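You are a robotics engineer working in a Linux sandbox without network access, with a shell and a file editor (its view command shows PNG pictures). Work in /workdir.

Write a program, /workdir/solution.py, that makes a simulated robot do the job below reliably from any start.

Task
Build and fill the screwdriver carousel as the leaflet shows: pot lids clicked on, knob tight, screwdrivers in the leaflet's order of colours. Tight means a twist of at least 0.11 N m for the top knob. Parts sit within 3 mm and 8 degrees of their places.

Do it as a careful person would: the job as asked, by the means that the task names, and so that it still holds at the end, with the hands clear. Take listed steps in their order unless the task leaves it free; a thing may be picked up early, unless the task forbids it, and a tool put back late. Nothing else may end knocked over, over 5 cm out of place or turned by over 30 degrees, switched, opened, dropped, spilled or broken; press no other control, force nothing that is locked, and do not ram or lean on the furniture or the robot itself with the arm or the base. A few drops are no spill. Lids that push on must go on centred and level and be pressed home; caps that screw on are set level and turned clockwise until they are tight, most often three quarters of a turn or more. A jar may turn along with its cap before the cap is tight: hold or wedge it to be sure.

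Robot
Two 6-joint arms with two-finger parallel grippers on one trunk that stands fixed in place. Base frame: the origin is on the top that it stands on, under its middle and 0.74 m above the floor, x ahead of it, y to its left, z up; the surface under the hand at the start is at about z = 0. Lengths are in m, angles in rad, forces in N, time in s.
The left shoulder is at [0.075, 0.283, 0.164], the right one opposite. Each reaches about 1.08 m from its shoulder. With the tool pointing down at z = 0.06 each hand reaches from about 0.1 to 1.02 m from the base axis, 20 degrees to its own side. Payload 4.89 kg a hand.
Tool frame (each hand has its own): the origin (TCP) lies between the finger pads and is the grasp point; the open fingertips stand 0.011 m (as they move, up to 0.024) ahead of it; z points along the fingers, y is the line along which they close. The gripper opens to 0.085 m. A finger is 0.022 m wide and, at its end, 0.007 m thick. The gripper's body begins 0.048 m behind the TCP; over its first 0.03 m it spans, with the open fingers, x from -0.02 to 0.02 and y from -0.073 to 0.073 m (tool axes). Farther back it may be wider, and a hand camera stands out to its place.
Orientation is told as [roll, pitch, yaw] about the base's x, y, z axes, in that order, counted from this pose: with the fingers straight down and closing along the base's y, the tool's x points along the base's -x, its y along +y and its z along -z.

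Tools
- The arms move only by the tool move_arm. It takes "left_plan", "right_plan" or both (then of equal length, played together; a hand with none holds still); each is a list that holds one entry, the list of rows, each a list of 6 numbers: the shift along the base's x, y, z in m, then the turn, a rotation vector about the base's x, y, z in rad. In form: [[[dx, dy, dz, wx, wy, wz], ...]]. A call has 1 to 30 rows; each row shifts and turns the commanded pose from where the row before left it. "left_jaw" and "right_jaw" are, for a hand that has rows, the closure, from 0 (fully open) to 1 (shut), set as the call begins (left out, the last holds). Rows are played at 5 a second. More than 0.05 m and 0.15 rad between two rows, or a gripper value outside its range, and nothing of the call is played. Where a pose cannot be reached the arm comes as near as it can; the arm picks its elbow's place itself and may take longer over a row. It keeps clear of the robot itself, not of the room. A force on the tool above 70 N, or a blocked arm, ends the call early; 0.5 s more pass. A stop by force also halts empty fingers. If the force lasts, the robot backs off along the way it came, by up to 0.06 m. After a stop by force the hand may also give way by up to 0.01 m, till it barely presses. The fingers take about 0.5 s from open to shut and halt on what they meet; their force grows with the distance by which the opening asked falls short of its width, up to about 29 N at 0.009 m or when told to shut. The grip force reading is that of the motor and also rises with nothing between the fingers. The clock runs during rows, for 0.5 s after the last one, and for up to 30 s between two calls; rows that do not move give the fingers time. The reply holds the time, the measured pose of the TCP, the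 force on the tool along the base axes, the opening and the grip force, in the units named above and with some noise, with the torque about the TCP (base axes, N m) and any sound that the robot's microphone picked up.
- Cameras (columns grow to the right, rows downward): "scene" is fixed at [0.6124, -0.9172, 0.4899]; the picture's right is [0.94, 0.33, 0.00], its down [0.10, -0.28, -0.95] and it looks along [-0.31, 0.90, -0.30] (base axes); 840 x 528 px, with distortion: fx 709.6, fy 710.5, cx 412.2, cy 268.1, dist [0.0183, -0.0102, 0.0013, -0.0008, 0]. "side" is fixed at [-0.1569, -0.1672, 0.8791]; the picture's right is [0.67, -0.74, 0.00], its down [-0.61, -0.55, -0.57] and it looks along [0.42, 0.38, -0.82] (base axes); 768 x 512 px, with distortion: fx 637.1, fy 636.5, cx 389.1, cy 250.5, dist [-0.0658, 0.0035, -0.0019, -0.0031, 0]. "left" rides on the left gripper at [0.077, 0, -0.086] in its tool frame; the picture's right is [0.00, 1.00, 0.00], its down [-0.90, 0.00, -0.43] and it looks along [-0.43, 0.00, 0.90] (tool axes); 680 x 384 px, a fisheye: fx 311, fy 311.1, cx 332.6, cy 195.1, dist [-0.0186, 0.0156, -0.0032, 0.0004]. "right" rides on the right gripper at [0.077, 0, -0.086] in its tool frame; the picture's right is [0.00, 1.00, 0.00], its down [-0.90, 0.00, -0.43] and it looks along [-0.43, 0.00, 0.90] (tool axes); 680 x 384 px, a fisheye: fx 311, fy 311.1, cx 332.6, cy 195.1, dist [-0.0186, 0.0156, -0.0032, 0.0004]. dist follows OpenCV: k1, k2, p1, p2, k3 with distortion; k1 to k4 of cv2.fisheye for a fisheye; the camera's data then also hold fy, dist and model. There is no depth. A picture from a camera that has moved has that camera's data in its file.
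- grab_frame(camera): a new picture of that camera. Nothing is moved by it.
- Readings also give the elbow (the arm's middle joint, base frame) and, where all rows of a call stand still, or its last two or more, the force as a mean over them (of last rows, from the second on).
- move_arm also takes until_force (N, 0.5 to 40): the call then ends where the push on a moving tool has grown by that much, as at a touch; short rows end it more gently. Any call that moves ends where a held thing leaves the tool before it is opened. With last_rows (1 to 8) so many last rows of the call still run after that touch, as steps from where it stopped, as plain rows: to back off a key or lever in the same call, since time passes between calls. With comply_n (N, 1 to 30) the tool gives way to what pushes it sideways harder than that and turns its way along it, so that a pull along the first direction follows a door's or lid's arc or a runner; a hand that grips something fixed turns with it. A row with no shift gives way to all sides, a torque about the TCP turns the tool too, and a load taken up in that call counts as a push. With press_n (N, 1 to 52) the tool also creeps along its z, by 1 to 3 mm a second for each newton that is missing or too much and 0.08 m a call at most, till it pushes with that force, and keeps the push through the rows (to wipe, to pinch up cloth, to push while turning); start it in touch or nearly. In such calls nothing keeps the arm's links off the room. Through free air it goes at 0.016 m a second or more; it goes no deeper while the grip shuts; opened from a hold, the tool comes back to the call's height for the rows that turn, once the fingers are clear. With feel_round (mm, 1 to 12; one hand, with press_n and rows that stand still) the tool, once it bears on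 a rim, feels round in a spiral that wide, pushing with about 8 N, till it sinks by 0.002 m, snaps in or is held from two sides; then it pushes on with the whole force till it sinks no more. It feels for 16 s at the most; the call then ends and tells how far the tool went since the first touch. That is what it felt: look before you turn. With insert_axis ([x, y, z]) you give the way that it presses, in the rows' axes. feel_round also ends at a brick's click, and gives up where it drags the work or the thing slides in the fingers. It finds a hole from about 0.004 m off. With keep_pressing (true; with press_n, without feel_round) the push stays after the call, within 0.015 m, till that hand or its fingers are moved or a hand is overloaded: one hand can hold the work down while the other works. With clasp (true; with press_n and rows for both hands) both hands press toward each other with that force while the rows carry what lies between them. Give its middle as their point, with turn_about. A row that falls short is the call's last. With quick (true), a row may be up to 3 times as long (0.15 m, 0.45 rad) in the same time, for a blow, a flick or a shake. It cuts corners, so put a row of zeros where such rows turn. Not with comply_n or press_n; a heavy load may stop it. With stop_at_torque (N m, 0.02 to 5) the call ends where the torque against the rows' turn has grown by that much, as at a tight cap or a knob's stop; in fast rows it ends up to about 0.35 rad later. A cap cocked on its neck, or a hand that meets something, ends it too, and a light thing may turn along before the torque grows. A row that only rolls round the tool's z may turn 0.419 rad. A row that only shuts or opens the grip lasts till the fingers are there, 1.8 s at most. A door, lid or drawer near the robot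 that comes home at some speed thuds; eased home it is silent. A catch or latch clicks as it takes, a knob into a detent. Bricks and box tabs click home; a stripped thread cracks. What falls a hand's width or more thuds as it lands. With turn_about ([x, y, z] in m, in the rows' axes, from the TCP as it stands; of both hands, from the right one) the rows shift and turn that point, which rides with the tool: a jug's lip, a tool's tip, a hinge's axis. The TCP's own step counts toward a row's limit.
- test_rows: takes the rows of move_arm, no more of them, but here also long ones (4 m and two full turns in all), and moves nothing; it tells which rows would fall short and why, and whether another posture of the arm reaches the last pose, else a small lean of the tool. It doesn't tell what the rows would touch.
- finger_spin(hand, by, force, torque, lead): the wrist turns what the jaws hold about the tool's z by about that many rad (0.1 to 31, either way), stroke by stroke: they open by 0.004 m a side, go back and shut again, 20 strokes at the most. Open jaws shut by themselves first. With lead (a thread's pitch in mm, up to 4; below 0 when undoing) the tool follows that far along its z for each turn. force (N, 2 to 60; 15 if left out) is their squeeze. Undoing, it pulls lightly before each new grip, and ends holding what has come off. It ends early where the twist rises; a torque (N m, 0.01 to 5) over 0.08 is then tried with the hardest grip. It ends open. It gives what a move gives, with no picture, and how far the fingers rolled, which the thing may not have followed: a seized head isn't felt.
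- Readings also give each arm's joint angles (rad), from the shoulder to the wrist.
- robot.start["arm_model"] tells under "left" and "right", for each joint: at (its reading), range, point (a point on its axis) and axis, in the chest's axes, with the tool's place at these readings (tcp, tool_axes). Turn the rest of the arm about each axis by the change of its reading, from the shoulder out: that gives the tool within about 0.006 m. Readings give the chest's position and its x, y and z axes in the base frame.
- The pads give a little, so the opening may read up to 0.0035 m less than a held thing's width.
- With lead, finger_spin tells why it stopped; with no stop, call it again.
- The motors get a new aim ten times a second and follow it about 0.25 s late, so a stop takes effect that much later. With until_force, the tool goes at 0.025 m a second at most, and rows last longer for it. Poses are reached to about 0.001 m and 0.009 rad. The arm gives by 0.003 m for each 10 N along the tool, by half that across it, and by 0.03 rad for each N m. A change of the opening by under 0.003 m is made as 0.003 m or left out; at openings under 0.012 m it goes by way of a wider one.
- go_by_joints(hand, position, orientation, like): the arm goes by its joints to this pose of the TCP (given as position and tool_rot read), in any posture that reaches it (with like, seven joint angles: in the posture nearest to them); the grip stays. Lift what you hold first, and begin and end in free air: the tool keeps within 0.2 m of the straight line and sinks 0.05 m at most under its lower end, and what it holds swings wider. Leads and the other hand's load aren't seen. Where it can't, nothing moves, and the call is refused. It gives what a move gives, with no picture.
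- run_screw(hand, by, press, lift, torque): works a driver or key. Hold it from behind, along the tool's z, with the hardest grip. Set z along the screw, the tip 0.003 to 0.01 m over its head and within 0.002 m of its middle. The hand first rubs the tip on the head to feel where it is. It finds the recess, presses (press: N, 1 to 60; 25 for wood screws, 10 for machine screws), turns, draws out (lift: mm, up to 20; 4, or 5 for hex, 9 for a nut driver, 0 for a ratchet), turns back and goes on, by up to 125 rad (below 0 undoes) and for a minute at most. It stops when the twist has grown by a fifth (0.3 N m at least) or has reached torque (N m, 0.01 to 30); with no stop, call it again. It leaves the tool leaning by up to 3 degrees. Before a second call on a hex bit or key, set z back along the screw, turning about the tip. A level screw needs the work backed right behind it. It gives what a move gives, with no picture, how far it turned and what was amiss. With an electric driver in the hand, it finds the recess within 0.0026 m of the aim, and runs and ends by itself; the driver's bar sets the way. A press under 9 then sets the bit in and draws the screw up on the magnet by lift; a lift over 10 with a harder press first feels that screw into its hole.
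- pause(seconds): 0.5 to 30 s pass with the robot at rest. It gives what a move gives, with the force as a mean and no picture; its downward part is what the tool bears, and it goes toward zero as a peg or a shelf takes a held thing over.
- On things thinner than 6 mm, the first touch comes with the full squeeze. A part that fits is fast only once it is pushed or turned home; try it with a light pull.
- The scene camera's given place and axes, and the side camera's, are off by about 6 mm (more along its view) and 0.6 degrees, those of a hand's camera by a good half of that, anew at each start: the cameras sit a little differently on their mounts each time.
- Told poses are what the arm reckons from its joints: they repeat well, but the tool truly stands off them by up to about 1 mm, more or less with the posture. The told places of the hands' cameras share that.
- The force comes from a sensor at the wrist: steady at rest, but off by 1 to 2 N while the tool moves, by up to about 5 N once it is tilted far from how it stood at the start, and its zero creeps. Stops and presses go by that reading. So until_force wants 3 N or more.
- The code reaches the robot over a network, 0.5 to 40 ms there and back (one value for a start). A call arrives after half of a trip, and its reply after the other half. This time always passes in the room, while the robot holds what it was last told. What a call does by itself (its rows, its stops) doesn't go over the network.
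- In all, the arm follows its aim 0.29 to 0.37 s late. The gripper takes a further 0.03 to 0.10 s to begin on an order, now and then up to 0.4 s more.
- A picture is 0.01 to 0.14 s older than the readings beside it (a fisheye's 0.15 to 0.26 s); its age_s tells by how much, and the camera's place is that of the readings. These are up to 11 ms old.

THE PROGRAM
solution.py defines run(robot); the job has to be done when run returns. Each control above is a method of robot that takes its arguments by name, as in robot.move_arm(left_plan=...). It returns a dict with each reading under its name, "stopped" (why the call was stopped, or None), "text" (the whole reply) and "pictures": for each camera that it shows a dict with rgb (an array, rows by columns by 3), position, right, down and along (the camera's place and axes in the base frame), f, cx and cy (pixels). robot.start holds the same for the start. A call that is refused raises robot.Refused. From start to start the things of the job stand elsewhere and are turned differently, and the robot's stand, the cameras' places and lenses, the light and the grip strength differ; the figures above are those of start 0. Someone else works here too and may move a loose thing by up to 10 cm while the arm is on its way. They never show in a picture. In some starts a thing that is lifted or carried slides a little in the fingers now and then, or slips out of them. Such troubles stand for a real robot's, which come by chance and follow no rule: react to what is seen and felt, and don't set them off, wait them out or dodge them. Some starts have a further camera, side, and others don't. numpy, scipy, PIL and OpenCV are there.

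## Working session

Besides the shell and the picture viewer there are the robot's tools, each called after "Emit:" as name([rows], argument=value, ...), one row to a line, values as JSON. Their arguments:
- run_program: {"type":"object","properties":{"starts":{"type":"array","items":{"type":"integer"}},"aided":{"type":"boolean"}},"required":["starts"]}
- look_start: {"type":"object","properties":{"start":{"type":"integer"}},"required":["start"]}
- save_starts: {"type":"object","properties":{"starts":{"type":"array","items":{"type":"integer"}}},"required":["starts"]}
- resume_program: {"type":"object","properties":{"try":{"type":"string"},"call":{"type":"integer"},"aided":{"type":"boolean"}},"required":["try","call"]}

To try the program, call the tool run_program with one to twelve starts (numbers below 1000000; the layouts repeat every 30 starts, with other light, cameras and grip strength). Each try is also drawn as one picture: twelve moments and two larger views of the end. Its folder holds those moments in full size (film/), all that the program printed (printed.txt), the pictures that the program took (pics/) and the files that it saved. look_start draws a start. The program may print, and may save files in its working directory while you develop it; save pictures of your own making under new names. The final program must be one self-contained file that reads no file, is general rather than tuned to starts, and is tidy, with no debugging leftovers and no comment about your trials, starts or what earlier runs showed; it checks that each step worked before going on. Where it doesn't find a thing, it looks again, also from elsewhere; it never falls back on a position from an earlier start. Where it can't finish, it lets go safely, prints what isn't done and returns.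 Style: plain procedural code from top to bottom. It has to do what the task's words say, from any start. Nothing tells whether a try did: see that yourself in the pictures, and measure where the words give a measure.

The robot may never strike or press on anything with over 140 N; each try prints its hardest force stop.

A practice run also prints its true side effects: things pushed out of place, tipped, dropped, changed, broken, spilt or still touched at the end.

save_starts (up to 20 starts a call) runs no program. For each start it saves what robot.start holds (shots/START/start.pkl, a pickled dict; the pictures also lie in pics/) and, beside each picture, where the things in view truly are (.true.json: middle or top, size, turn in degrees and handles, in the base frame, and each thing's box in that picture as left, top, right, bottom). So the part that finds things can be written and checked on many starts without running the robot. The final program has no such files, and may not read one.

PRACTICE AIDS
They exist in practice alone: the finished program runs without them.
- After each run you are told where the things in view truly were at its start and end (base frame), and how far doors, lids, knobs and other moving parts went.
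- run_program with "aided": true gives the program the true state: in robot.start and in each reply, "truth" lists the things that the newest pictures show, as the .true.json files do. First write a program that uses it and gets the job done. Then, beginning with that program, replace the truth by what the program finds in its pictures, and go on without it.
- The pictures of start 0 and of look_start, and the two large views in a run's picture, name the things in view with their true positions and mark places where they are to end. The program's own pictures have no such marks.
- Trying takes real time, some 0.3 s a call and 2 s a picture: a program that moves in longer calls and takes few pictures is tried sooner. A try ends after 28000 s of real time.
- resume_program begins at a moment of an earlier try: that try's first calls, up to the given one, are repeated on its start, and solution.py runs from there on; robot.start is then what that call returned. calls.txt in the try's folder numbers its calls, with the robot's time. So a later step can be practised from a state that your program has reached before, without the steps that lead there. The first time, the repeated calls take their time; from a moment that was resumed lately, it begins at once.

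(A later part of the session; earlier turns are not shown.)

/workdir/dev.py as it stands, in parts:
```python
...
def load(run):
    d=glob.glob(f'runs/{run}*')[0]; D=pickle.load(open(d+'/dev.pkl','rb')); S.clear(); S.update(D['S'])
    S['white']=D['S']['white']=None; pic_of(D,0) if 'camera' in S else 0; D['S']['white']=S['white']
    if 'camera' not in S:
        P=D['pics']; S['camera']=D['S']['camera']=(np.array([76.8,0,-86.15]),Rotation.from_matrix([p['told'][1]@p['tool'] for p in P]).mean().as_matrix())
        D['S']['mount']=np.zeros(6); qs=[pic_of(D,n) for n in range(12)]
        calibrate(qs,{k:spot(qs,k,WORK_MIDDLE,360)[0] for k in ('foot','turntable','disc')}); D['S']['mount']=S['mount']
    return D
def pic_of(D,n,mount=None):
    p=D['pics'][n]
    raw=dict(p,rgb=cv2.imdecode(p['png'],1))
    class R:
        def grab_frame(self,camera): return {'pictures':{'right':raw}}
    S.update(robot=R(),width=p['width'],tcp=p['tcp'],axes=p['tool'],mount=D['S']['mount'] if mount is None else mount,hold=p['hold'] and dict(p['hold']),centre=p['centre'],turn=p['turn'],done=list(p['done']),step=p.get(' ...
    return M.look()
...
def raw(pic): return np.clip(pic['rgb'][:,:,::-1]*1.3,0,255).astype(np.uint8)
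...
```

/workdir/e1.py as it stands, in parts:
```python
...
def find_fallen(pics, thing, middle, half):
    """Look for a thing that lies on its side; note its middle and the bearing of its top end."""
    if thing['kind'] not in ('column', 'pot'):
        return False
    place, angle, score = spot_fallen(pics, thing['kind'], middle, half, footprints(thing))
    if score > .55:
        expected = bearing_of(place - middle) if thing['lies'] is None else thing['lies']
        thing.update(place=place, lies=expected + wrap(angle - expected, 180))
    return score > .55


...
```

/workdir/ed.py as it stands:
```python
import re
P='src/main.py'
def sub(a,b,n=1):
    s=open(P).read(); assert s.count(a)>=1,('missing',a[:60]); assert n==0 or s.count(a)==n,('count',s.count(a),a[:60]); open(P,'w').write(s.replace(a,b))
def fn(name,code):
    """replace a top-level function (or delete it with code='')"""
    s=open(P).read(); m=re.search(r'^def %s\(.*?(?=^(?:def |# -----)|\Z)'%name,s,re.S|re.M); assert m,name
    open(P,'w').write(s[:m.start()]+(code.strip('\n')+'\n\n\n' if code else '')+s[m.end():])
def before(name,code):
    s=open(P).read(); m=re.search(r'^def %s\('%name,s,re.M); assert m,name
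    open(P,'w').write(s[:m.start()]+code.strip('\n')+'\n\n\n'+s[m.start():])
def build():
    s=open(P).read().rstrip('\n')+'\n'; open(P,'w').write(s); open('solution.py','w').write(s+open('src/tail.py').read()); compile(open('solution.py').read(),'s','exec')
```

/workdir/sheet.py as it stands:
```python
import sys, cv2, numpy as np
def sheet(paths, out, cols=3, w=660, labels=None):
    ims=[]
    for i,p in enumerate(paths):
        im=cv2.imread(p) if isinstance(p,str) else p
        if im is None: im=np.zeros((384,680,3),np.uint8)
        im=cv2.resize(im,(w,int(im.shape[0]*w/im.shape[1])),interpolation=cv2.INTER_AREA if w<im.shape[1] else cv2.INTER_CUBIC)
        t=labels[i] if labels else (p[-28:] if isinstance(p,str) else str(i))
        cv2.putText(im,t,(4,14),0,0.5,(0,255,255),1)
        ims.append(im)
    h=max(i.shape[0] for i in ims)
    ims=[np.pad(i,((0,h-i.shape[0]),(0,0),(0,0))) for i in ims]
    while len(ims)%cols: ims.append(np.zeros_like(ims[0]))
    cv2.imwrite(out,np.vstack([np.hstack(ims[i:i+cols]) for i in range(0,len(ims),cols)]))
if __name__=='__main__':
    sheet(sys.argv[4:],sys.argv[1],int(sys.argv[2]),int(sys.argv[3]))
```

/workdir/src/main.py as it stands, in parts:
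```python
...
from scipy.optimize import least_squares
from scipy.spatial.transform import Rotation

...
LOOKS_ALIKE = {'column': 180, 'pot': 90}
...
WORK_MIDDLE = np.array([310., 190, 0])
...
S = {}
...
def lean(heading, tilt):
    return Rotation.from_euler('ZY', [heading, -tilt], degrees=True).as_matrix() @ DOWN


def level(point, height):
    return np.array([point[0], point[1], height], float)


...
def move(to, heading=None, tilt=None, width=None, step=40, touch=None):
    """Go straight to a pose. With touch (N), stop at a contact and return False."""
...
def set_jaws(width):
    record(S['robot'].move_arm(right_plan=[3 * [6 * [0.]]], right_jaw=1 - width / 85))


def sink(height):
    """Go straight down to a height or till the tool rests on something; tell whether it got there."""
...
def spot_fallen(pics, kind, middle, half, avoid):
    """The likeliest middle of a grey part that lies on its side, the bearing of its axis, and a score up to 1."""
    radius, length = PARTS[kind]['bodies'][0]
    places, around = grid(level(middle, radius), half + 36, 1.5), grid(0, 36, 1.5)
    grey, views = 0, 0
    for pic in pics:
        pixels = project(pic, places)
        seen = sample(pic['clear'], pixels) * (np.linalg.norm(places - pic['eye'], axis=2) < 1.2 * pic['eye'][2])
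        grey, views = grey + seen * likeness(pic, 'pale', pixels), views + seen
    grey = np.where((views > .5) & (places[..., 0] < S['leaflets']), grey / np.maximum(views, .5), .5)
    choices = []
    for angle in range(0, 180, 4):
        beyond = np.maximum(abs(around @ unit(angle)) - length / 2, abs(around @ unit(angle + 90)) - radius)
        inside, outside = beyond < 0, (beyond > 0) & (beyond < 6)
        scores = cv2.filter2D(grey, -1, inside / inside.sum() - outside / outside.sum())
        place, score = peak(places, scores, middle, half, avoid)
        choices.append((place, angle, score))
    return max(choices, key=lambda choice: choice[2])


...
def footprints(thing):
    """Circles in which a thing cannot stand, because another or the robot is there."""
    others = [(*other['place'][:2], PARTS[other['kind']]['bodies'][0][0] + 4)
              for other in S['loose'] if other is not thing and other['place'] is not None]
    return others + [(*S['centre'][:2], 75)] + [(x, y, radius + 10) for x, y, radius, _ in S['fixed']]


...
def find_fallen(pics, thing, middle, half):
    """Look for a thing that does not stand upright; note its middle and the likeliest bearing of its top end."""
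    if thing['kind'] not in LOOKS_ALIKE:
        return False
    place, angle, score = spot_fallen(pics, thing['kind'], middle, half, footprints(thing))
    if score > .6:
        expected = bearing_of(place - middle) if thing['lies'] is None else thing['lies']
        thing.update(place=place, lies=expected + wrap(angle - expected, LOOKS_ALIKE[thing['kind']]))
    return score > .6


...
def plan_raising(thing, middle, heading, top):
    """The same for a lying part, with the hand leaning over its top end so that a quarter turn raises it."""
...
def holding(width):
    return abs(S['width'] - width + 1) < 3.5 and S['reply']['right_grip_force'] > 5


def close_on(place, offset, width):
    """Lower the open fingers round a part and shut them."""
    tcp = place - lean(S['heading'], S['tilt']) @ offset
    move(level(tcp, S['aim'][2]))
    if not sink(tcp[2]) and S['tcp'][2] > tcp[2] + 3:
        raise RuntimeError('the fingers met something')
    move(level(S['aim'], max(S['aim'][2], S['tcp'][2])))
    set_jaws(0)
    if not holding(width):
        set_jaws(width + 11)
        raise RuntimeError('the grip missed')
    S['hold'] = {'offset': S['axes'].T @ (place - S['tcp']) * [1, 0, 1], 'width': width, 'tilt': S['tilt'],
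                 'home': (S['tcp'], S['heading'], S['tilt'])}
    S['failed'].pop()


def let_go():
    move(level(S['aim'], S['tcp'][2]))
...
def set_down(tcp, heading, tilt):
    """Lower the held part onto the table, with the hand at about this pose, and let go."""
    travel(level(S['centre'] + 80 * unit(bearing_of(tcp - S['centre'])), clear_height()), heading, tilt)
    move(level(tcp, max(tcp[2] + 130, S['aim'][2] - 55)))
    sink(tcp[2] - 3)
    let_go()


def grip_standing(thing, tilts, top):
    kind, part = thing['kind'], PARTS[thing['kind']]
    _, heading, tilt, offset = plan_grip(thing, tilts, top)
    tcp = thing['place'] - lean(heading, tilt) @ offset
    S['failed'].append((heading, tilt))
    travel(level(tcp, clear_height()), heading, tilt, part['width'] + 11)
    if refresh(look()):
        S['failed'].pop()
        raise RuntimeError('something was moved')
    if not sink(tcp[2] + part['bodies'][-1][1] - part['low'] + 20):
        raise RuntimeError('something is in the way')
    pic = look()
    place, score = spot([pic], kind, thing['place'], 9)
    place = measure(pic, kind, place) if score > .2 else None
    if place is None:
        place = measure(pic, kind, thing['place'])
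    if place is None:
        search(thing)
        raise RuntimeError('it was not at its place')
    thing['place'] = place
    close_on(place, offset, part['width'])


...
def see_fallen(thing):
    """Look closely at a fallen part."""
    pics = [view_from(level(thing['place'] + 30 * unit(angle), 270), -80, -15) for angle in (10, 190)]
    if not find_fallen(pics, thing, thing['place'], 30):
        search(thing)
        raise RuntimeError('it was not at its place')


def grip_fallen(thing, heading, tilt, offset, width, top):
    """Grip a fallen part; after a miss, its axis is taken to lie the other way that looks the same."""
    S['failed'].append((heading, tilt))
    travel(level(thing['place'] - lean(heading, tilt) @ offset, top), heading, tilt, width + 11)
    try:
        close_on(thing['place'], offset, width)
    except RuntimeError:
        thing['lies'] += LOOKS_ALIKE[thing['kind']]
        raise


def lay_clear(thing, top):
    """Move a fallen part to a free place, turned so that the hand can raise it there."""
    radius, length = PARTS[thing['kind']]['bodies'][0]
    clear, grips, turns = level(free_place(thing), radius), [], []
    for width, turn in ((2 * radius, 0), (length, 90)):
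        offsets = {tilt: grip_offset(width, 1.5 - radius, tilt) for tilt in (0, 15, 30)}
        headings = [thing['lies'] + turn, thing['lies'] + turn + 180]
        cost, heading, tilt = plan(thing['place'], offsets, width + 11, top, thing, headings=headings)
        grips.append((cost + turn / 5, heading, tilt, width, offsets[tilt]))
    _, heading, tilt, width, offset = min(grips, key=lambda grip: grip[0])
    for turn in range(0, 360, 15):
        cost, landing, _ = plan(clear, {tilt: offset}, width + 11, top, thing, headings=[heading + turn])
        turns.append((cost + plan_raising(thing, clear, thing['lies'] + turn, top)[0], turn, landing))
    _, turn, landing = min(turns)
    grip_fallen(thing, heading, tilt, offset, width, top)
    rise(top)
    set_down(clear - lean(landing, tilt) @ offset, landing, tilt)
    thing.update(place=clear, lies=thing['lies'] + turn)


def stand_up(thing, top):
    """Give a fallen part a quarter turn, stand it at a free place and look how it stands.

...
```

View /workdir/v/a.png

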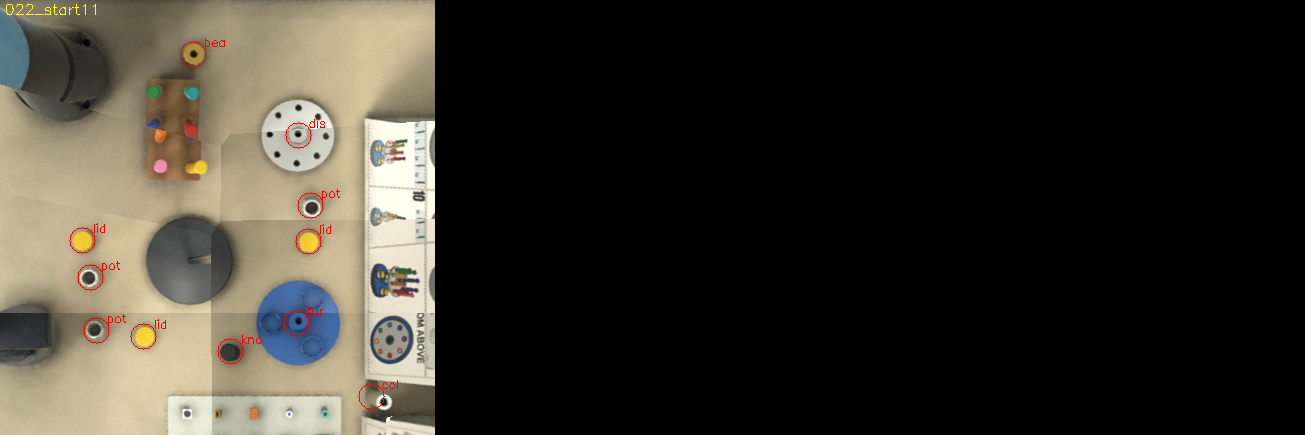

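```bash
cd /workdir && cat > e32.py <<'EOF'
from ed import *
sub("from scipy.spatial.transform import Rotation","from scipy.spatial import KDTree\nfrom scipy.spatial.transform import Rotation")
sub("""    grey = np.where((views > .5) & (places[..., 0] < S['leaflets']), grey / np.maximum(views, .5), .5)
""","""    free = (places[..., 0] < S['leaflets']) & (KDTree(S['clutter'][:, :2]).query(places[..., :2])[0] > 8)
    grey = np.where(free & (views > .5), grey / np.maximum(views, .5), .5)
""")
sub("""    if score > .6:
        expected""","""    if score > .5:
        expected""")
sub("    return score > .6\n","    return score > .5\n")
fn('close_on','''
def close_on(place, offset, width):
    """Lower the open fingers round a part and shut them; tell whether they hold it."""
    tcp = place - lean(S['heading'], S['tilt']) @ offset
    move(level(tcp, S['aim'][2]))
    if not sink(tcp[2]) and S['tcp'][2] > tcp[2] + 3:
        raise RuntimeError('the fingers met something')
    move(level(S['aim'], max(S['aim'][2], S['tcp'][2])))
    set_jaws(0)
    if not holding(width):
        set_jaws(width + 11)
        return False
    S['hold'] = {'offset': S['axes'].T @ (place - S['tcp']) * [1, 0, 1], 'width': width, 'tilt': S['tilt'],
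                 'home': (S['tcp'], S['heading'], S['tilt'])}
    S['failed'].pop()
    return True
''')
sub("""    close_on(place, offset, part['width'])
""","""    if not close_on(place, offset, part['width']):
        raise RuntimeError('the grip missed')
""")
sub("""    try:
        close_on(thing['place'], offset, width)
    except RuntimeError:
        thing['lies'] += LOOKS_ALIKE[thing['kind']]
        raise
""","""    if not close_on(thing['place'], offset, width):
        thing['lies'] += LOOKS_ALIKE[thing['kind']]
        raise RuntimeError('the grip missed')
""")
sub("""    set_down(clear - lean(landing, tilt) @ offset, landing, tilt)
    thing.update(place=clear, lies=thing['lies'] + turn)
""","""    set_down(clear - lean(landing, tilt) @ offset, landing, tilt)
    thing['place'], thing['lies'] = clear, lies
    see_fallen(thing)
    # The fingers have lined the part up better than a picture tells.
    thing['lies'] = lies
""")
sub("""        turns.append((cost + plan_raising(thing, clear, thing['lies'] + turn, top)[0], turn, landing))
    _, turn, landing = min(turns)
""","""        turns.append((cost + plan_raising(thing, clear, thing['lies'] + turn, top)[0], thing['lies'] + turn, landing))
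    _, lies, landing = min(turns)
""")
sub("""        lay_clear(thing, top)
        see_fallen(thing)
""","""        lay_clear(thing, top)
""")
build()
EOF
python3 e32.py && cat > t12.py <<'EOF'
from dev import *
import re
# false and true scores of the fallen-part search in all logged wide searches
for run in ('022_start11','022_start14','022_start20','022_start5','022_start16'):
    D=load(run); L=open(glob.glob('runs/'+run)[0]+'/log.txt').read().split('\n'); last=[]; out=[]
    for l in L:
        if l.startswith('  pic '): last.append(int(l.split()[1]))
        m=re.match(r'  find (\w+) False .* (\d+)$',l)
        if m: cnt=int(m[2])
        if l.startswith('  fallen') and cnt in (3,8) and len(out)<9 and last:
            pics=[pic_of(D,n) for n in last[-cnt:]]; kind=S['step']; th=next(t for t in S['loose'] if t['kind']==kind)
            r=spot_fallen(pics,kind,WORK_MIDDLE,330,footprints(th))
            r2=spot_fallen(pics,kind,WORK_MIDDLE,330,footprints(th)+[(*r[0][:2],40)])
            print(run,kind,cnt,l[9:45],'| now',r[0][:2].round(),'%.2f'%r[2],'next',r2[0][:2].round(),'%.2f'%r2[2],flush=True); out.append(1); cnt=0
EOF
timeout 560 python3 t12.py
```

```text
022_start11 column 3 [437.3 234.9  11. ] 44 0.74 ERR [-0. | now [438. 235.] 0.73 next [322. -44.] 0.35
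022_start11 column 3 [416.1 217.   11. ] 48 0.81 ERR [ 0. | now [416. 217.] 0.81 next [324. -44.] 0.32
022_start11 pot 3 [500.5 130.   14. ] 44 0.65 ERR [-1. | now [500. 130.] 0.65 next [410. 187.] 0.26
022_start11 pot 3 [516.4 107.8  14. ] 0 0.67 ERR [4.4  | now [516. 108.] 0.67 next [400. 187.] 0.33
022_start11 pot 3 [401.5  70.   14. ] 44 0.72 ERR [ 0. | now [402.  70.] 0.72 next [412. 187.] 0.29
022_start11 pot 3 [512.4 127.1  14. ] 60 0.59 ERR [-1. | now [512. 127.] 0.59 next [409. 188.] 0.30
022_start11 pot 8 [512.5 127.   14. ] 48 0.56 ERR [-1. | now [512. 127.] 0.56 next [ 20. 499.] 0.36
022_start11 pot 8 [ 497.5 -108.5   14. ] 0 0.61 ERR [  | now [512. 127.] 0.54 next [ 505. -107.] 0.25
022_start11 pot 3 [ 499.  -111.5   14. ] 0 0.51 ERR [  | now [512. 126.] 0.64 next [530. 162.] 0.31
022_start14 column 3 [393.4 178.8  11. ] 40 0.78 ERR [-0. | now [394. 180.] 0.77 next [134. 103.] 0.26
022_start14 column 3 [448.   59.1  11. ] 168 0.76 ERR [1. | now [448.  60.] 0.76 next [122.  97.] 0.27
022_start14 pot 3 [527.  203.9  14. ] 0 0.68  | now [528. 205.] 0.68 next [354. 108.] 0.32
022_start14 pot 3 [504.5 254.9  14. ] 0 0.71  | now [505. 256.] 0.71 next [354. 108.] 0.34
022_start14 pot 3 [454.5 178.5  14. ] 44 0.73 ERR [-0. | now [454. 178.] 0.73 next [355. 106.] 0.33
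022_start14 pot 3 [516.7 264.4  14. ] 0 0.64 ERR [-3.3 | now [517. 265.] 0.63 next [358. 102.] 0.34
022_start14 pot 3 [448.5 186.   14. ] 44 0.74 ERR [-0. | now [448. 186.] 0.74 next [355. 106.] 0.34
022_start14 pot 3 [510.1 213.8  14. ] 0 0.70  | now [510. 214.] 0.70 next [352. 106.] 0.33
022_start14 pot 3 [448.5 183.   14. ] 44 0.75 ERR [-0. | now [448. 182.] 0.74 next [355. 106.] 0.33
022_start20 column 3 [377.1 156.3  11. ] 156 0.83 ERR [ 0 | now [378. 157.] 0.83 next [460. -71.] 0.25
022_start20 column 3 [420.2  52.3  11. ] 128 0.75 ERR [ 0 | now [421.  52.] 0.74 next [462. -71.] 0.23
022_start20 pot 3 [183.5 276.4  14. ] 0 0.76 ERR [-1.5 | now [184. 276.] 0.76 next [402. 115.] 0.49
022_start20 pot 3 [127.  141.5  14. ] 92 0.78 ERR [ 0. | now [127. 142.] 0.78 next [403. 118.] 0.54
022_start20 pot 3 [128.5 140.   14. ] 0 0.76  | now [128. 139.] 0.76 next [403. 118.] 0.55
022_start20 pot 3 [128.5 141.5  14. ] 92 0.77 ERR [-1. | now [128. 142.] 0.77 next [404. 118.] 0.53
022_start5 column 3 [385.5 166.4  11. ] 24 0.80 ERR [ 0. | now [385. 166.] 0.80 next [223. -20.] 0.26
022_start5 column 3 [381.6 226.9  11. ] 152 0.68 ERR [-0 | now [380. 228.] 0.69 next [139. 106.] 0.21
022_start5 pot 3 [508.5 250.   14. ] 0 0.66 ERR [ 3.5 | now [508. 250.] 0.66 next [367. 121.] 0.35
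022_start5 pot 3 [511.9 189.   14. ] 0 0.68  | now [508. 188.] 0.68 next [378. -28.] 0.24
022_start5 pot 3 [480.  161.5  14. ] 44 0.78 ERR [0.  | now [480. 162.] 0.78 next [222. -23.] 0.28
022_start5 pot 3 [527.5 163.2  14. ] 0 0.70 ERR [-4.5 | now [528. 163.] 0.70 next [366. 127.] 0.28
022_start5 pot 3 [481.5 160.   14. ] 44 0.79 ERR [-0. | now [481. 160.] 0.79 next [367. 121.] 0.27
022_start16 column 3 [388.6  56.   11. ] 44 0.74 ERR [ 0. | now [388.  56.] 0.77 next [496. 174.] 0.28
022_start16 column 3 [356. 185.  11.] 100 0.78 ERR [-1.   | now [356. 184.] 0.81 next [350. 256.] 0.30
022_start16 column 3 [313.6 197.2  11. ] 168 0.78 ERR [-1 | now [314. 196.] 0.79 next [496. 374.] 0.29
022_start16 pot 3 [404.9 140.5  14. ] 0 0.69 ERR [-1.1 | now [404. 140.] 0.71 next [416. 187.] 0.33
022_start16 pot 3 [383.  80.  14.] 44 0.71 ERR [-1. -1 | now [384.  80.] 0.74 next [414. 192.] 0.32
022_start16 pot 3 [470.7 179.5  14. ] 0 0.62 ERR [-2.3 | now [470. 180.] 0.64 next [522. -28.] 0.31
022_start16 pot 3 [380.  80.  14.] 52 0.71 ERR [-1.  0 | now [380.  80.] 0.74 next [412. 192.] 0.33
```

```bash
cd /workdir && python3 -c "
from scipy.spatial import KDTree; import numpy as np
print(KDTree(np.zeros((0,2))).query(np.zeros((2,2,2)))[0])" && python3 -c "import ed; ed.build()" && tail -3 solution.py | cut -c1-100
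```

```text
[[inf inf]
 [inf inf]]
    finally:
        _log('END', S['done'], 't', S['reply']['t'], 'real %.0f' % (_tm.time() - t0))
        _pk.dump(dict(pics=_D['pics'], S={k: v for k, v in S.items() if k not in ('robot', 'reply')}
```

Emit:
run_program(starts=[131,132,134,135,137,139,140,143], aided=true)

```text
start 131: the program ran to its end; ended at 1218 s after 578 calls; force stops 1, the hardest at 100 N; side effects: none; picture: runs/023_start131/film.png
truly, at the start (base frame, m): carousel foot middle [0.265, 0.12, 0.066], turned -91.0 degrees; thrust bearing middle [0.272, 0.453, 0.005], turned -159.0 degrees; lower turntable middle [0.44, 0.02, 0.013], turned -90.0 degrees; screw pot middle [0.114, 0.006, 0.012], turned -74.0 degrees; screw pot middle [0.106, 0.093, 0.012], turned 156.0 degrees; screw pot middle [0.46, 0.207, 0.012], turned -34.0 degrees; column middle [0.56, -0.099, 0.025], turned 104.0 degrees; holder disc middle [0.439, 0.322, 0.01], turned -2.0 degrees; red screwdriver middle [0.26, 0.352, 0.06], turned -92.0 degrees; orange screwdriver middle [0.214, 0.311, 0.06], turned -92.0 degrees; yellow screwdriver middle [0.257, 0.268, 0.06], turned -92.0 degrees; green screwdriver middle [0.217, 0.395, 0.06], turned -92.0 degrees; teal screwdriver middle [0.261, 0.394, 0.06], turned -92.0 degrees; blue screwdriver middle [0.216, 0.353, 0.06], turned -92.0 degrees; purple screwdriver middle [0.258, 0.31, 0.06], turned -92.0 degrees; pink screwdriver middle [0.213, 0.269, 0.06], turned -92.0 degrees
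truly, at the end (base frame, m): carousel foot middle [0.264, 0.12, 0.066], turned -93.0 degrees; thrust bearing middle [0.264, 0.119, 0.017], turned 151.0 degrees; lower turntable middle [0.265, 0.12, 0.034], turned -61.0 degrees; screw pot middle [0.227, 0.099, 0.037], turned -176.0 degrees; screw pot middle [0.302, 0.097, 0.037], turned -164.0 degrees; screw pot middle [0.265, 0.164, 0.037], turned -148.0 degrees; column middle [0.265, 0.12, 0.072], turned 157.0 degrees; holder disc middle [0.264, 0.119, 0.106], turned -13.0 degrees; red screwdriver middle [0.254, 0.076, 0.12], turned -43.0 degrees; orange screwdriver middle [0.226, 0.096, 0.12], turned -93.0 degrees; yellow screwdriver middle [0.22, 0.13, 0.12], turned -129.0 degrees; green screwdriver middle [0.24, 0.157, 0.12], turned 141.0 degrees; teal screwdriver middle [0.274, 0.163, 0.12], turned -172.0 degrees; blue screwdriver middle [0.302, 0.144, 0.12], turned 100.0 degrees; purple screwdriver middle [0.308, 0.109, 0.12], turned 51.0 degrees; pink screwdriver middle [0.288, 0.082, 0.12], turned 0.0 degrees

start 132: the program ran to its end; ended at 1209 s after 581 calls; force stops 0; side effects: none; picture: runs/023_start132/film.png
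truly, at the start (base frame, m): carousel foot middle [0.28, 0.115, 0.066], turned -90.0 degrees; thrust bearing middle [0.356, 0.224, 0.005], turned -97.0 degrees; lower turntable middle [0.461, 0.056, 0.013], turned -92.0 degrees; screw pot middle [0.229, -0.029, 0.012], turned -37.0 degrees; screw pot middle [0.084, -0.063, 0.012], turned -5.0 degrees; screw pot middle [0.402, -0.062, 0.012], turned -165.0 degrees; column middle [0.308, -0.01, 0.025], turned 55.0 degrees; holder disc middle [0.435, 0.354, 0.01], turned 36.0 degrees; red screwdriver middle [0.245, 0.337, 0.06], turned -81.0 degrees; orange screwdriver middle [0.208, 0.288, 0.06], turned -81.0 degrees; yellow screwdriver middle [0.258, 0.254, 0.06], turned -81.0 degrees; green screwdriver middle [0.194, 0.371, 0.06], turned -81.0 degrees; teal screwdriver middle [0.238, 0.378, 0.06], turned -81.0 degrees; blue screwdriver middle [0.201, 0.33, 0.06], turned -81.0 degrees; purple screwdriver middle [0.251, 0.295, 0.06], turned -81.0 degrees; pink screwdriver middle [0.215, 0.247, 0.06], turned -81.0 degrees
truly, at the end (base frame, m): carousel foot middle [0.28, 0.115, 0.066], turned -90.0 degrees; thrust bearing middle [0.28, 0.115, 0.017], turned -117.0 degrees; lower turntable middle [0.28, 0.115, 0.034], turned -72.0 degrees; screw pot middle [0.312, 0.086, 0.037], turned 78.0 degrees; screw pot middle [0.239, 0.102, 0.037], turned -19.0 degrees; screw pot middle [0.289, 0.157, 0.037], turned 42.0 degrees; column middle [0.28, 0.115, 0.072], turned 31.0 degrees; holder disc middle [0.28, 0.114, 0.106], turned 34.0 degrees; red screwdriver middle [0.271, 0.07, 0.12], turned -28.0 degrees; orange screwdriver middle [0.243, 0.089, 0.12], turned -73.0 degrees; yellow screwdriver middle [0.236,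 0.123, 0.12], turned -112.0 degrees; green screwdriver middle [0.254, 0.152, 0.12], turned 117.0 degrees; teal screwdriver middle [0.288, 0.159, 0.12], turned 29.0 degrees; blue screwdriver middle [0.317, 0.14, 0.12], turned 110.0 degrees; purple screwdriver middle [0.324, 0.106, 0.12], turned 61.0 degrees; pink screwdriver middle [0.305, 0.077, 0.12], turned 15.0 degrees

start 134: the program ran to its end; ended at 1181 s after 565 calls; force stops 0; side effects: none; picture: runs/023_start134/film.png
truly, at the start (base frame, m): carousel foot middle [0.273, 0.177, 0.066], turned -91.0 degrees; thrust bearing middle [0.301, 0.465, 0.005], turned 51.0 degrees; lower turntable middle [0.444, 0.114, 0.013], turned -97.0 degrees; screw pot middle [0.124, -0.005, 0.012], turned -142.0 degrees; screw pot middle [0.28, 0.024, 0.012], turned -125.0 degrees; screw pot middle [0.121, 0.114, 0.012], turned 169.0 degrees; column middle [0.538, -0.027, 0.025], turned 168.0 degrees; holder disc middle [0.399, 0.342, 0.01], turned -166.0 degrees; red screwdriver middle [0.227, 0.384, 0.06], turned -106.0 degrees; orange screwdriver middle [0.173, 0.356, 0.06], turned -106.0 degrees; yellow screwdriver middle [0.204, 0.304, 0.06], turned -106.0 degrees; green screwdriver middle [0.197, 0.437, 0.06], turned -106.0 degrees; teal screwdriver middle [0.239, 0.425, 0.06], turned -106.0 degrees; blue screwdriver middle [0.185, 0.396, 0.06], turned -106.0 degrees; purple screwdriver middle [0.216, 0.344, 0.06], turned -106.0 degrees; pink screwdriver middle [0.162, 0.316, 0.06], turned -106.0 degrees
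truly, at the end (base frame, m): carousel foot middle [0.272, 0.177, 0.066], turned -91.0 degrees; thrust bearing middle [0.272, 0.176, 0.017], turned -23.0 degrees; lower turntable middle [0.273, 0.177, 0.034], turned -51.0 degrees; screw pot middle [0.239, 0.149, 0.037], turned -126.0 degrees; screw pot middle [0.313, 0.161, 0.037], turned -14.0 degrees; screw pot middle [0.266, 0.22, 0.037], turned -31.0 degrees; column middle [0.272, 0.176, 0.072], turned -145.0 degrees; holder disc middle [0.272, 0.176, 0.106], turned -160.0 degrees; red screwdriver middle [0.287, 0.134, 0.12], turned -28.0 degrees; orange screwdriver middle [0.253, 0.136, 0.12], turned -99.0 degrees; yellow screwdriver middle [0.23, 0.161, 0.12], turned -119.0 degrees; green screwdriver middle [0.232, 0.196, 0.12], turned 80.0 degrees; teal screwdriver middle [0.257, 0.218, 0.12], turned 33.0 degrees; blue screwdriver middle [0.291, 0.217, 0.12], turned 58.0 degrees; purple screwdriver middle [0.315, 0.192, 0.12], turned 89.0 degrees; pink screwdriver middle [0.313, 0.157, 0.12], turned 4.0 degrees

start 135: the program ran to its end; ended at 1164 s after 561 calls; force stops 0; side effects: none; picture: runs/023_start135/film.png
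truly, at the start (base frame, m): carousel foot middle [0.279, 0.105, 0.066], turned -89.0 degrees; thrust bearing middle [0.133, 0.099, 0.005], turned -88.0 degrees; lower turntable middle [0.461, 0.096, 0.013], turned -93.0 degrees; screw pot middle [0.23, -0.051, 0.012], turned 82.0 degrees; screw pot middle [0.12, 0.001, 0.012], turned -88.0 degrees; screw pot middle [0.387, -0.05, 0.012], turned -104.0 degrees; column middle [0.289, -0.007, 0.025], turned -133.0 degrees; holder disc middle [0.45, 0.363, 0.01], turned 64.0 degrees; red screwdriver middle [0.269, 0.337, 0.06], turned -90.0 degrees; orange screwdriver middle [0.225, 0.295, 0.06], turned -90.0 degrees; yellow screwdriver middle [0.269, 0.253, 0.06], turned -90.0 degrees; green screwdriver middle [0.224, 0.379, 0.06], turned -90.0 degrees; teal screwdriver middle [0.268, 0.379, 0.06], turned -90.0 degrees; blue screwdriver middle [0.225, 0.337, 0.06], turned -90.0 degrees; purple screwdriver middle [0.269, 0.295, 0.06], turned -90.0 degrees; pink screwdriver middle [0.225, 0.253, 0.06], turned -90.0 degrees
truly, at the end (base frame, m): carousel foot middle [0.279, 0.105, 0.066], turned -89.0 degrees; thrust bearing middle [0.279, 0.104, 0.017], turned -101.0 degrees; lower turntable middle [0.28, 0.105, 0.034], turned -75.0 degrees; screw pot middle [0.238, 0.094, 0.037], turned 61.0 degrees; screw pot middle [0.31, 0.074, 0.037], turned -126.0 degrees; screw pot middle [0.291, 0.146, 0.037], turned 120.0 degrees; column middle [0.279, 0.104, 0.072], turned -123.0 degrees; holder disc middle [0.279, 0.104, 0.106], turned 68.0 degrees; red screwdriver middle [0.297, 0.063, 0.12], turned -8.0 degrees; orange screwdriver middle [0.263, 0.063, 0.12], turned -48.0 degrees; yellow screwdriver middle [0.238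, 0.087, 0.12], turned -91.0 degrees; green screwdriver middle [0.238, 0.121, 0.12], turned 178.0 degrees; teal screwdriver middle [0.261, 0.145, 0.12], turned -140.0 degrees; blue screwdriver middle [0.296, 0.146, 0.12], turned 133.0 degrees; purple screwdriver middle [0.321, 0.122, 0.12], turned 107.0 degrees; pink screwdriver middle [0.321, 0.088, 0.12], turned 43.0 degrees

start 137: the program ran to its end; ended at 1142 s after 553 calls; force stops 0; side effects: none; picture: runs/023_start137/film.png
truly, at the start (base frame, m): carousel foot middle [0.216, 0.166, 0.066], turned -87.0 degrees; thrust bearing middle [0.097, 0.171, 0.005], turned 130.0 degrees; lower turntable middle [0.393, 0.132, 0.013], turned 79.0 degrees; screw pot middle [0.088, 0.052, 0.012], turned 7.0 degrees; screw pot middle [0.258, 0.002, 0.012], turned -106.0 degrees; screw pot middle [0.326, 0.019, 0.012], turned -96.0 degrees; column middle [0.45, 0.004, 0.025], turned -73.0 degrees; holder disc middle [0.367, 0.398, 0.01], turned 151.0 degrees; red screwdriver middle [0.235, 0.387, 0.06], turned -95.0 degrees; orange screwdriver middle [0.187, 0.35, 0.06], turned -95.0 degrees; yellow screwdriver middle [0.227, 0.304, 0.06], turned -95.0 degrees; green screwdriver middle [0.195, 0.433, 0.06], turned -95.0 degrees; teal screwdriver middle [0.239, 0.429, 0.06], turned -95.0 degrees; blue screwdriver middle [0.191, 0.391, 0.06], turned -95.0 degrees; purple screwdriver middle [0.231, 0.345, 0.06], turned -95.0 degrees; pink screwdriver middle [0.183, 0.308, 0.06], turned -95.0 degrees
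truly, at the end (base frame, m): carousel foot middle [0.216, 0.166, 0.066], turned -87.0 degrees; thrust bearing middle [0.216, 0.166, 0.017], turned 38.0 degrees; lower turntable middle [0.216, 0.166, 0.034], turned 92.0 degrees; screw pot middle [0.193, 0.203, 0.037], turned 89.0 degrees; screw pot middle [0.259, 0.167, 0.037], turned 11.0 degrees; screw pot middle [0.195, 0.128, 0.037], turned -59.0 degrees; column middle [0.216, 0.166, 0.072], turned -52.0 degrees; holder disc middle [0.216, 0.165, 0.106], turned 160.0 degrees; red screwdriver middle [0.235, 0.125, 0.12], turned -19.0 degrees; orange screwdriver middle [0.2, 0.123, 0.12], turned -97.0 degrees; yellow screwdriver middle [0.175, 0.147, 0.12], turned -102.0 degrees; green screwdriver middle [0.173, 0.181, 0.12], turned 113.0 degrees; teal screwdriver middle [0.196, 0.206, 0.12], turned 39.0 degrees; blue screwdriver middle [0.231, 0.208, 0.12], turned 57.0 degrees; purple screwdriver middle [0.256, 0.184, 0.12], turned 100.0 degrees; pink screwdriver middle [0.258, 0.15, 0.12], turned 36.0 degrees

start 139: the program ran to its end; ended at 1226 s after 579 calls; force stops 0; side effects: none; picture: runs/023_start139/film.png
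truly, at the start (base frame, m): carousel foot middle [0.282, 0.117, 0.066], turned -93.0 degrees; thrust bearing middle [0.132, 0.118, 0.005], turned 106.0 degrees; lower turntable middle [0.443, 0.108, 0.013], turned -91.0 degrees; screw pot middle [0.207, -0.02, 0.012], turned 167.0 degrees; screw pot middle [0.134, 0.063, 0.012], turned -68.0 degrees; screw pot middle [0.076, 0.039, 0.012], turned -30.0 degrees; column middle [0.068, 0.102, 0.025], turned 126.0 degrees; holder disc middle [0.449, 0.378, 0.01], turned 76.0 degrees; red screwdriver middle [0.269, 0.34, 0.06], turned -89.0 degrees; orange screwdriver middle [0.225, 0.297, 0.06], turned -89.0 degrees; yellow screwdriver middle [0.27, 0.256, 0.06], turned -89.0 degrees; green screwdriver middle [0.224, 0.381, 0.06], turned -89.0 degrees; teal screwdriver middle [0.268, 0.382, 0.06], turned -89.0 degrees; blue screwdriver middle [0.225, 0.339, 0.06], turned -89.0 degrees; purple screwdriver middle [0.269, 0.298, 0.06], turned -89.0 degrees; pink screwdriver middle [0.226, 0.255, 0.06], turned -89.0 degrees
truly, at the end (base frame, m): carousel foot middle [0.282, 0.117, 0.066], turned -93.0 degrees; thrust bearing middle [0.282, 0.117, 0.017], turned 75.0 degrees; lower turntable middle [0.282, 0.117, 0.034], turned -77.0 degrees; screw pot middle [0.312, 0.085, 0.037], turned -85.0 degrees; screw pot middle [0.296, 0.159, 0.037], turned 121.0 degrees; screw pot middle [0.24, 0.107, 0.037], turned 149.0 degrees; column middle [0.282, 0.117, 0.072], turned 8.0 degrees; holder disc middle [0.282, 0.117, 0.106], turned 76.0 degrees; red screwdriver middle [0.27, 0.074, 0.12], turned -46.0 degrees; orange screwdriver middle [0.243, 0.094, 0.12], turned -85.0 degrees; yellow screwdriver middle [0.238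, 0.128, 0.12], turned -125.0 degrees; green screwdriver middle [0.259, 0.156, 0.12], turned 140.0 degrees; teal screwdriver middle [0.293, 0.161, 0.12], turned 20.0 degrees; blue screwdriver middle [0.32, 0.14, 0.12], turned 99.0 degrees; purple screwdriver middle [0.325, 0.105, 0.12], turned 50.0 degrees; pink screwdriver middle [0.304, 0.079, 0.12], turned 4.0 degrees

start 140: the program ran to its end; ended at 1208 s after 589 calls; force stops 0; side effects: none; picture: runs/023_start140/film.png
truly, at the start (base frame, m): carousel foot middle [0.28, 0.115, 0.066], turned -90.0 degrees; thrust bearing middle [0.194, 0.428, 0.005], turned -57.0 degrees; lower turntable middle [0.443, 0.06, 0.013], turned -90.0 degrees; screw pot middle [0.088, -0.007, 0.012], turned 113.0 degrees; screw pot middle [0.34, -0.016, 0.012], turned -14.0 degrees; screw pot middle [0.153, -0.086, 0.012], turned -9.0 degrees; column middle [0.516, 0.16, 0.025], turned 159.0 degrees; holder disc middle [0.446, 0.283, 0.01], turned -77.0 degrees; red screwdriver middle [0.261, 0.316, 0.06], turned -90.0 degrees; orange screwdriver middle [0.217, 0.274, 0.06], turned -90.0 degrees; yellow screwdriver middle [0.261, 0.232, 0.06], turned -90.0 degrees; green screwdriver middle [0.217, 0.358, 0.06], turned -90.0 degrees; teal screwdriver middle [0.261, 0.358, 0.06], turned -90.0 degrees; blue screwdriver middle [0.217, 0.316, 0.06], turned -90.0 degrees; purple screwdriver middle [0.261, 0.274, 0.06], turned -90.0 degrees; pink screwdriver middle [0.217, 0.232, 0.06], turned -90.0 degrees
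truly, at the end (base frame, m): carousel foot middle [0.28, 0.115, 0.066], turned -90.0 degrees; thrust bearing middle [0.279, 0.115, 0.017], turned -149.0 degrees; lower turntable middle [0.28, 0.115, 0.034], turned -75.0 degrees; screw pot middle [0.291, 0.157, 0.037], turned -158.0 degrees; screw pot middle [0.311, 0.084, 0.037], turned 105.0 degrees; screw pot middle [0.238, 0.102, 0.037], turned -66.0 degrees; column middle [0.28, 0.115, 0.072], turned 165.0 degrees; holder disc middle [0.28, 0.114, 0.106], turned -71.0 degrees; red screwdriver middle [0.294, 0.072, 0.12], turned -7.0 degrees; orange screwdriver middle [0.26, 0.074, 0.12], turned -53.0 degrees; yellow screwdriver middle [0.237, 0.1, 0.12], turned -93.0 degrees; green screwdriver middle [0.239, 0.134, 0.12], turned 177.0 degrees; teal screwdriver middle [0.265, 0.156, 0.12], turned 55.0 degrees; blue screwdriver middle [0.3, 0.155, 0.12], turned 123.0 degrees; purple screwdriver middle [0.322, 0.129, 0.12], turned 108.0 degrees; pink screwdriver middle [0.32, 0.094, 0.12], turned 37.0 degrees

start 143: the program ran to its end; ended at 1172 s after 563 calls; force stops 0; side effects: none; picture: runs/023_start143/film.png
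truly, at the start (base frame, m): carousel foot middle [0.224, 0.115, 0.066], turned 88.0 degrees; thrust bearing middle [0.428, 0.239, 0.005], turned -153.0 degrees; lower turntable middle [0.452, 0.056, 0.013], turned -92.0 degrees; screw pot middle [0.397, 0.174, 0.012], turned 59.0 degrees; screw pot middle [0.338, 0.051, 0.012], turned -172.0 degrees; screw pot middle [0.2, -0.057, 0.012], turned -132.0 degrees; column middle [0.565, -0.101, 0.025], turned 92.0 degrees; holder disc middle [0.412, 0.427, 0.01], turned 112.0 degrees; red screwdriver middle [0.293, 0.324, 0.06], turned -103.0 degrees; orange screwdriver middle [0.24, 0.293, 0.06], turned -103.0 degrees; yellow screwdriver middle [0.273, 0.242, 0.06], turned -103.0 degrees; green screwdriver middle [0.259, 0.375, 0.06], turned -103.0 degrees; teal screwdriver middle [0.302, 0.365, 0.06], turned -103.0 degrees; blue screwdriver middle [0.25, 0.334, 0.06], turned -103.0 degrees; purple screwdriver middle [0.283, 0.283, 0.06], turned -103.0 degrees; pink screwdriver middle [0.23, 0.253, 0.06], turned -103.0 degrees
truly, at the end (base frame, m): carousel foot middle [0.224, 0.114, 0.066], turned 87.0 degrees; thrust bearing middle [0.224, 0.114, 0.017], turned -144.0 degrees; lower turntable middle [0.224, 0.114, 0.034], turned -68.0 degrees; screw pot middle [0.229, 0.157, 0.037], turned -66.0 degrees; screw pot middle [0.258, 0.088, 0.037], turned -54.0 degrees; screw pot middle [0.184, 0.098, 0.037], turned -92.0 degrees; column middle [0.224, 0.114, 0.072], turned 147.0 degrees; holder disc middle [0.223, 0.114, 0.106], turned 106.0 degrees; red screwdriver middle [0.201, 0.075, 0.12], turned -72.0 degrees; orange screwdriver middle [0.18, 0.102, 0.12], turned -113.0 degrees; yellow screwdriver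 middle [0.184, 0.136, 0.12], turned -152.0 degrees; green screwdriver middle [0.211, 0.157, 0.12], turned 121.0 degrees; teal screwdriver middle [0.245, 0.153, 0.12], turned -4.0 degrees; blue screwdriver middle [0.266, 0.126, 0.12], turned 91.0 degrees; purple screwdriver middle [0.262, 0.092, 0.12], turned 29.0 degrees; pink screwdriver middle [0.235, 0.071, 0.12], turned -22.0 degrees
```

```bash
cd /workdir && for d in runs/023_*; do echo "== $d $(tail -1 $d/log.txt | grep -o 't [0-9.]* real.*') $(cat $d/printed.txt | head -2 | cut -c1-200)"; awk '/== STEP/{k=$3} /^!!/{print k": "$0}' $d/log.txt | cut -c1-200 | uniq -c; echo "snaps $(grep -c snap $d/log.txt)"; done; grep -n -B14 -A22 "70 N\|force on the tool" runs/023_start131/log.txt | cut -c1-230 | head -80
```

```text
== runs/023_start131 t 1218.3 real 1237 
      1 lid: !! pick RuntimeError the grip missed
snaps 3
== runs/023_start132 t 1209.3 real 1252 
      1 pot: !! pick RuntimeError it was not at its place
snaps 3
== runs/023_start134 t 1180.6 real 1238 
      1 turntable: !! pick RuntimeError it was not at its place
snaps 3
== runs/023_start135 t 1164.1 real 1230 
snaps 3
== runs/023_start137 t 1142.0 real 1203 
snaps 3
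== runs/023_start139 t 1226.3 real 1274 
      1 bearing: !! pick RuntimeError it was not at its place
snaps 3
== runs/023_start140 t 1208.4 real 1256 
snaps 3
== runs/023_start143 t 1172.3 real 1221 
snaps 3
361-   mv c213 t416 [302.8  98.7  88.5] h150/0 d [ 0.1  0.3 -0. ] F [ 0.1  0.1 -0.2] Tz 0.0 w0.0  
362- ok press_lid
363-== STEP lid t 416.1 call 213
364-  plan [ 92.5 151.    0. ] h150/10 cost 6 gaps [(11, [0, 0, 30, 900]), (43, [0, 0, 66, 110])] vague 120 leaf 347 spare 287
365-   mv c214 t418 [302.9  98.8 178. ] h150/0 d [0. 0. 0.] F [ 0.1 -0.  -0.3] Tz 0.0 w0.0  
366-   mv c215 t420 [264.2 119.6 178. ] h150/10 d [0.2 0.1 0.3] F [-0.5  0.1  0. ] Tz -0.01 w41.9  
367-   mv c216 t422 [ 94.3 150.  178. ] h150/10 d [ 0.3  0.2 -0.5] F [-0.7 -0.1 -0.3] Tz 0.0 w41.9  
368-  pic 40
369-   mv c218 t428 [ 94.4 150.   54.4] h150/10 d [0.3 0.2 0.6] F [ 0.  -0.1 -0.1] Tz 0.01 w41.9  
370-  pic 41
371-  measure lid [ 92.5 152.5   0. ] -> [ 0.1 -1.3  0. ] share 0.73 
372-   mv c219 t428 [ 94.4 150.2  54.6] h150/10 d [0.3 0.  0.4] F [ 0.  -0.1 -0.1] Tz 0.01 w41.9  
373-   mv c220 t431 [ 94.5 150.1  27.4] h150/10 d [0.3 0.5 1.3] F [-0.4 -0.   0. ] Tz 0.0 w41.9  
374-   mv c221 t432 [ 94.6 150.2  28.7] h150/10 d [0.3 0.4 0.8] F [-0.4 -0.1  0. ] Tz 0.0 w41.9  
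375:   * [] stopped in row 1 (right hand): the force on the tool passed its limit at 100 N (the readings are from after the stop); the commanded pose is now the measured on
376-   jaws 0 ->29.7 0.6 [ 95.1 151.9  32. ] F [-0.2 -1.2  4.3]
377-   jaws 41.6 ->41.6 0.0 [ 95.1 151.8  31.2] F [ 0.  -0.5  0.3]
378-!! pick RuntimeError the grip missed
379-  plan [ 92.6 151.2   0. ] h175/10 cost 7 gaps [(24, [0, 0, 30, 900]), (45, [264, 120, 5, 132])] vague 133 leaf 335 spare 266
380-   mv c224 t437 [ 94.7 150.3 178. ] h150/10 d [0.3 1.3 2.2] F [-0.4 -0.5 -0.4] Tz -0.02 w41.6  
381-   mv c225 t439 [264.2 119.6 178. ] h150/10 d [0.4 1.  1.8] F [ 0.1 -0.6  0.1] Tz -0.01 w41.6  
382-   mv c226 t441 [264.2 119.6 178. ] h175/10 d [0.5 1.  1.8] F [-0.4 -0.3  0.1] Tz 0.0 w41.6  
383-   mv c227 t443 [ 94.7 151.1 178. ] h175/10 d [-0.1  0.1  1. ] F [-0.7  0.1 -0.1] Tz 0.0 w41.6  
384-  pic 42
385-   mv c229 t449 [ 94.7 151.1  54.4] h175/10 d [ 0.   0.2 -0. ] F [-0.4 -0.4  0.2] Tz -0.01 w41.6  
386-  pic 43
387-  measure lid [ 92.6 154.2   0. ] -> [ 0.1 -0.4  0. ] share 0.78 
388-   mv c231 t451 [ 94.8 153.6  54.4] h175/10 d [ 0.7 -0.2 -0.1] F [-0.3 -0.3  0.1] Tz 0.0 w41.6  
389-   mv c232 t453 [ 95.  153.5  27.4] h175/10 d [ 0.5  0.3 -0.2] F [-0.4 -0.2 -0.1] Tz 0.01 w41.6  
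390-   mv c232 t453 [ 95.2 153.6  27.4] h175/10 d [ 0.3  0.2 -0.2] F [-0.4 -0.2 -0.1] Tz 0.01 w41.6  
391-   jaws 0 ->30.4 40.7 [ 95.5 153.8  27.4] F [-0.6 -0.2  0.6]
392-   mv c234 t458 [ 95.2 153.6 178. ] h175/10 d [ 0.  -0.2  0.2] F [-0.5 -0.3  0.1] Tz -0.01 w30.4  
393-   mv c235 t459 [185.8 135.3 177.4] h175/10 d [ 0.2  0.  -0.5] F [-0.2 -0.2 -0.1] Tz 0.0 w30.4  
394- ok pick
395-  plan [263.3 163.6  45. ] h-90/10 cost 10 gaps [(7, [263, 164, 14, 49]), (19, [264, 120, 68, 29])] vague 213 leaf 239 spare 181
396-   mv c235 t459 [185.8 135.3 177.4] h175/10 d [ 0.2  0.  -0.5] F [-0.2 -0.2 -0.1] Tz 0.0 w30.4  
397-   mv c236 t461 [264.2 119.6 177.4] h175/10 d [ 0.4 -0.1  0.1] F [ 0.3 -0.4 -0.2] Tz 0.01 w30.4  
```

```bash
cd /workdir && ls runs/023_start131 runs/023_start131/film | head -40; sed -n 218,228p runs/023_start131/calls.txt | cut -c1-400; sed -n 375p runs/023_start131/log.txt; python3 - <<'EOF'
from dev import *
D=load('023_start131'); ims=[raw(pic_of(D,n)) for n in (40,41,42,43)]
sheet(ims,'v/a.png',2,680)
EOF
```

```text
runs/023_start131:
calls.txt
dev.pkl
film
film.png
log.txt
pics
printed.txt
solution.py

runs/023_start131/film:
00_0s.png
01_36s.png
02_79s.png
03_116s.png
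04_176s.png
05_244s.png
06_388s.png
07_534s.png
08_759s.png
09_913s.png
10_1069s.png
11_1218s.png
218 428.2 s move_arm
219 428.2 s grab_frame
220 430.6 s move_arm
221 431.8 s move_arm
222 432.7 s move_arm
223 433.9 s move_arm
224 437.1 s move_arm
225 439.2 s move_arm
226 441.1 s move_arm
227 443.1 s move_arm
228 443.2 s grab_frame
   * [] stopped in row 1 (right hand): the force on the tool passed its limit at 100 N (the readings are from after the stop); the commanded pose is now the measured on
```

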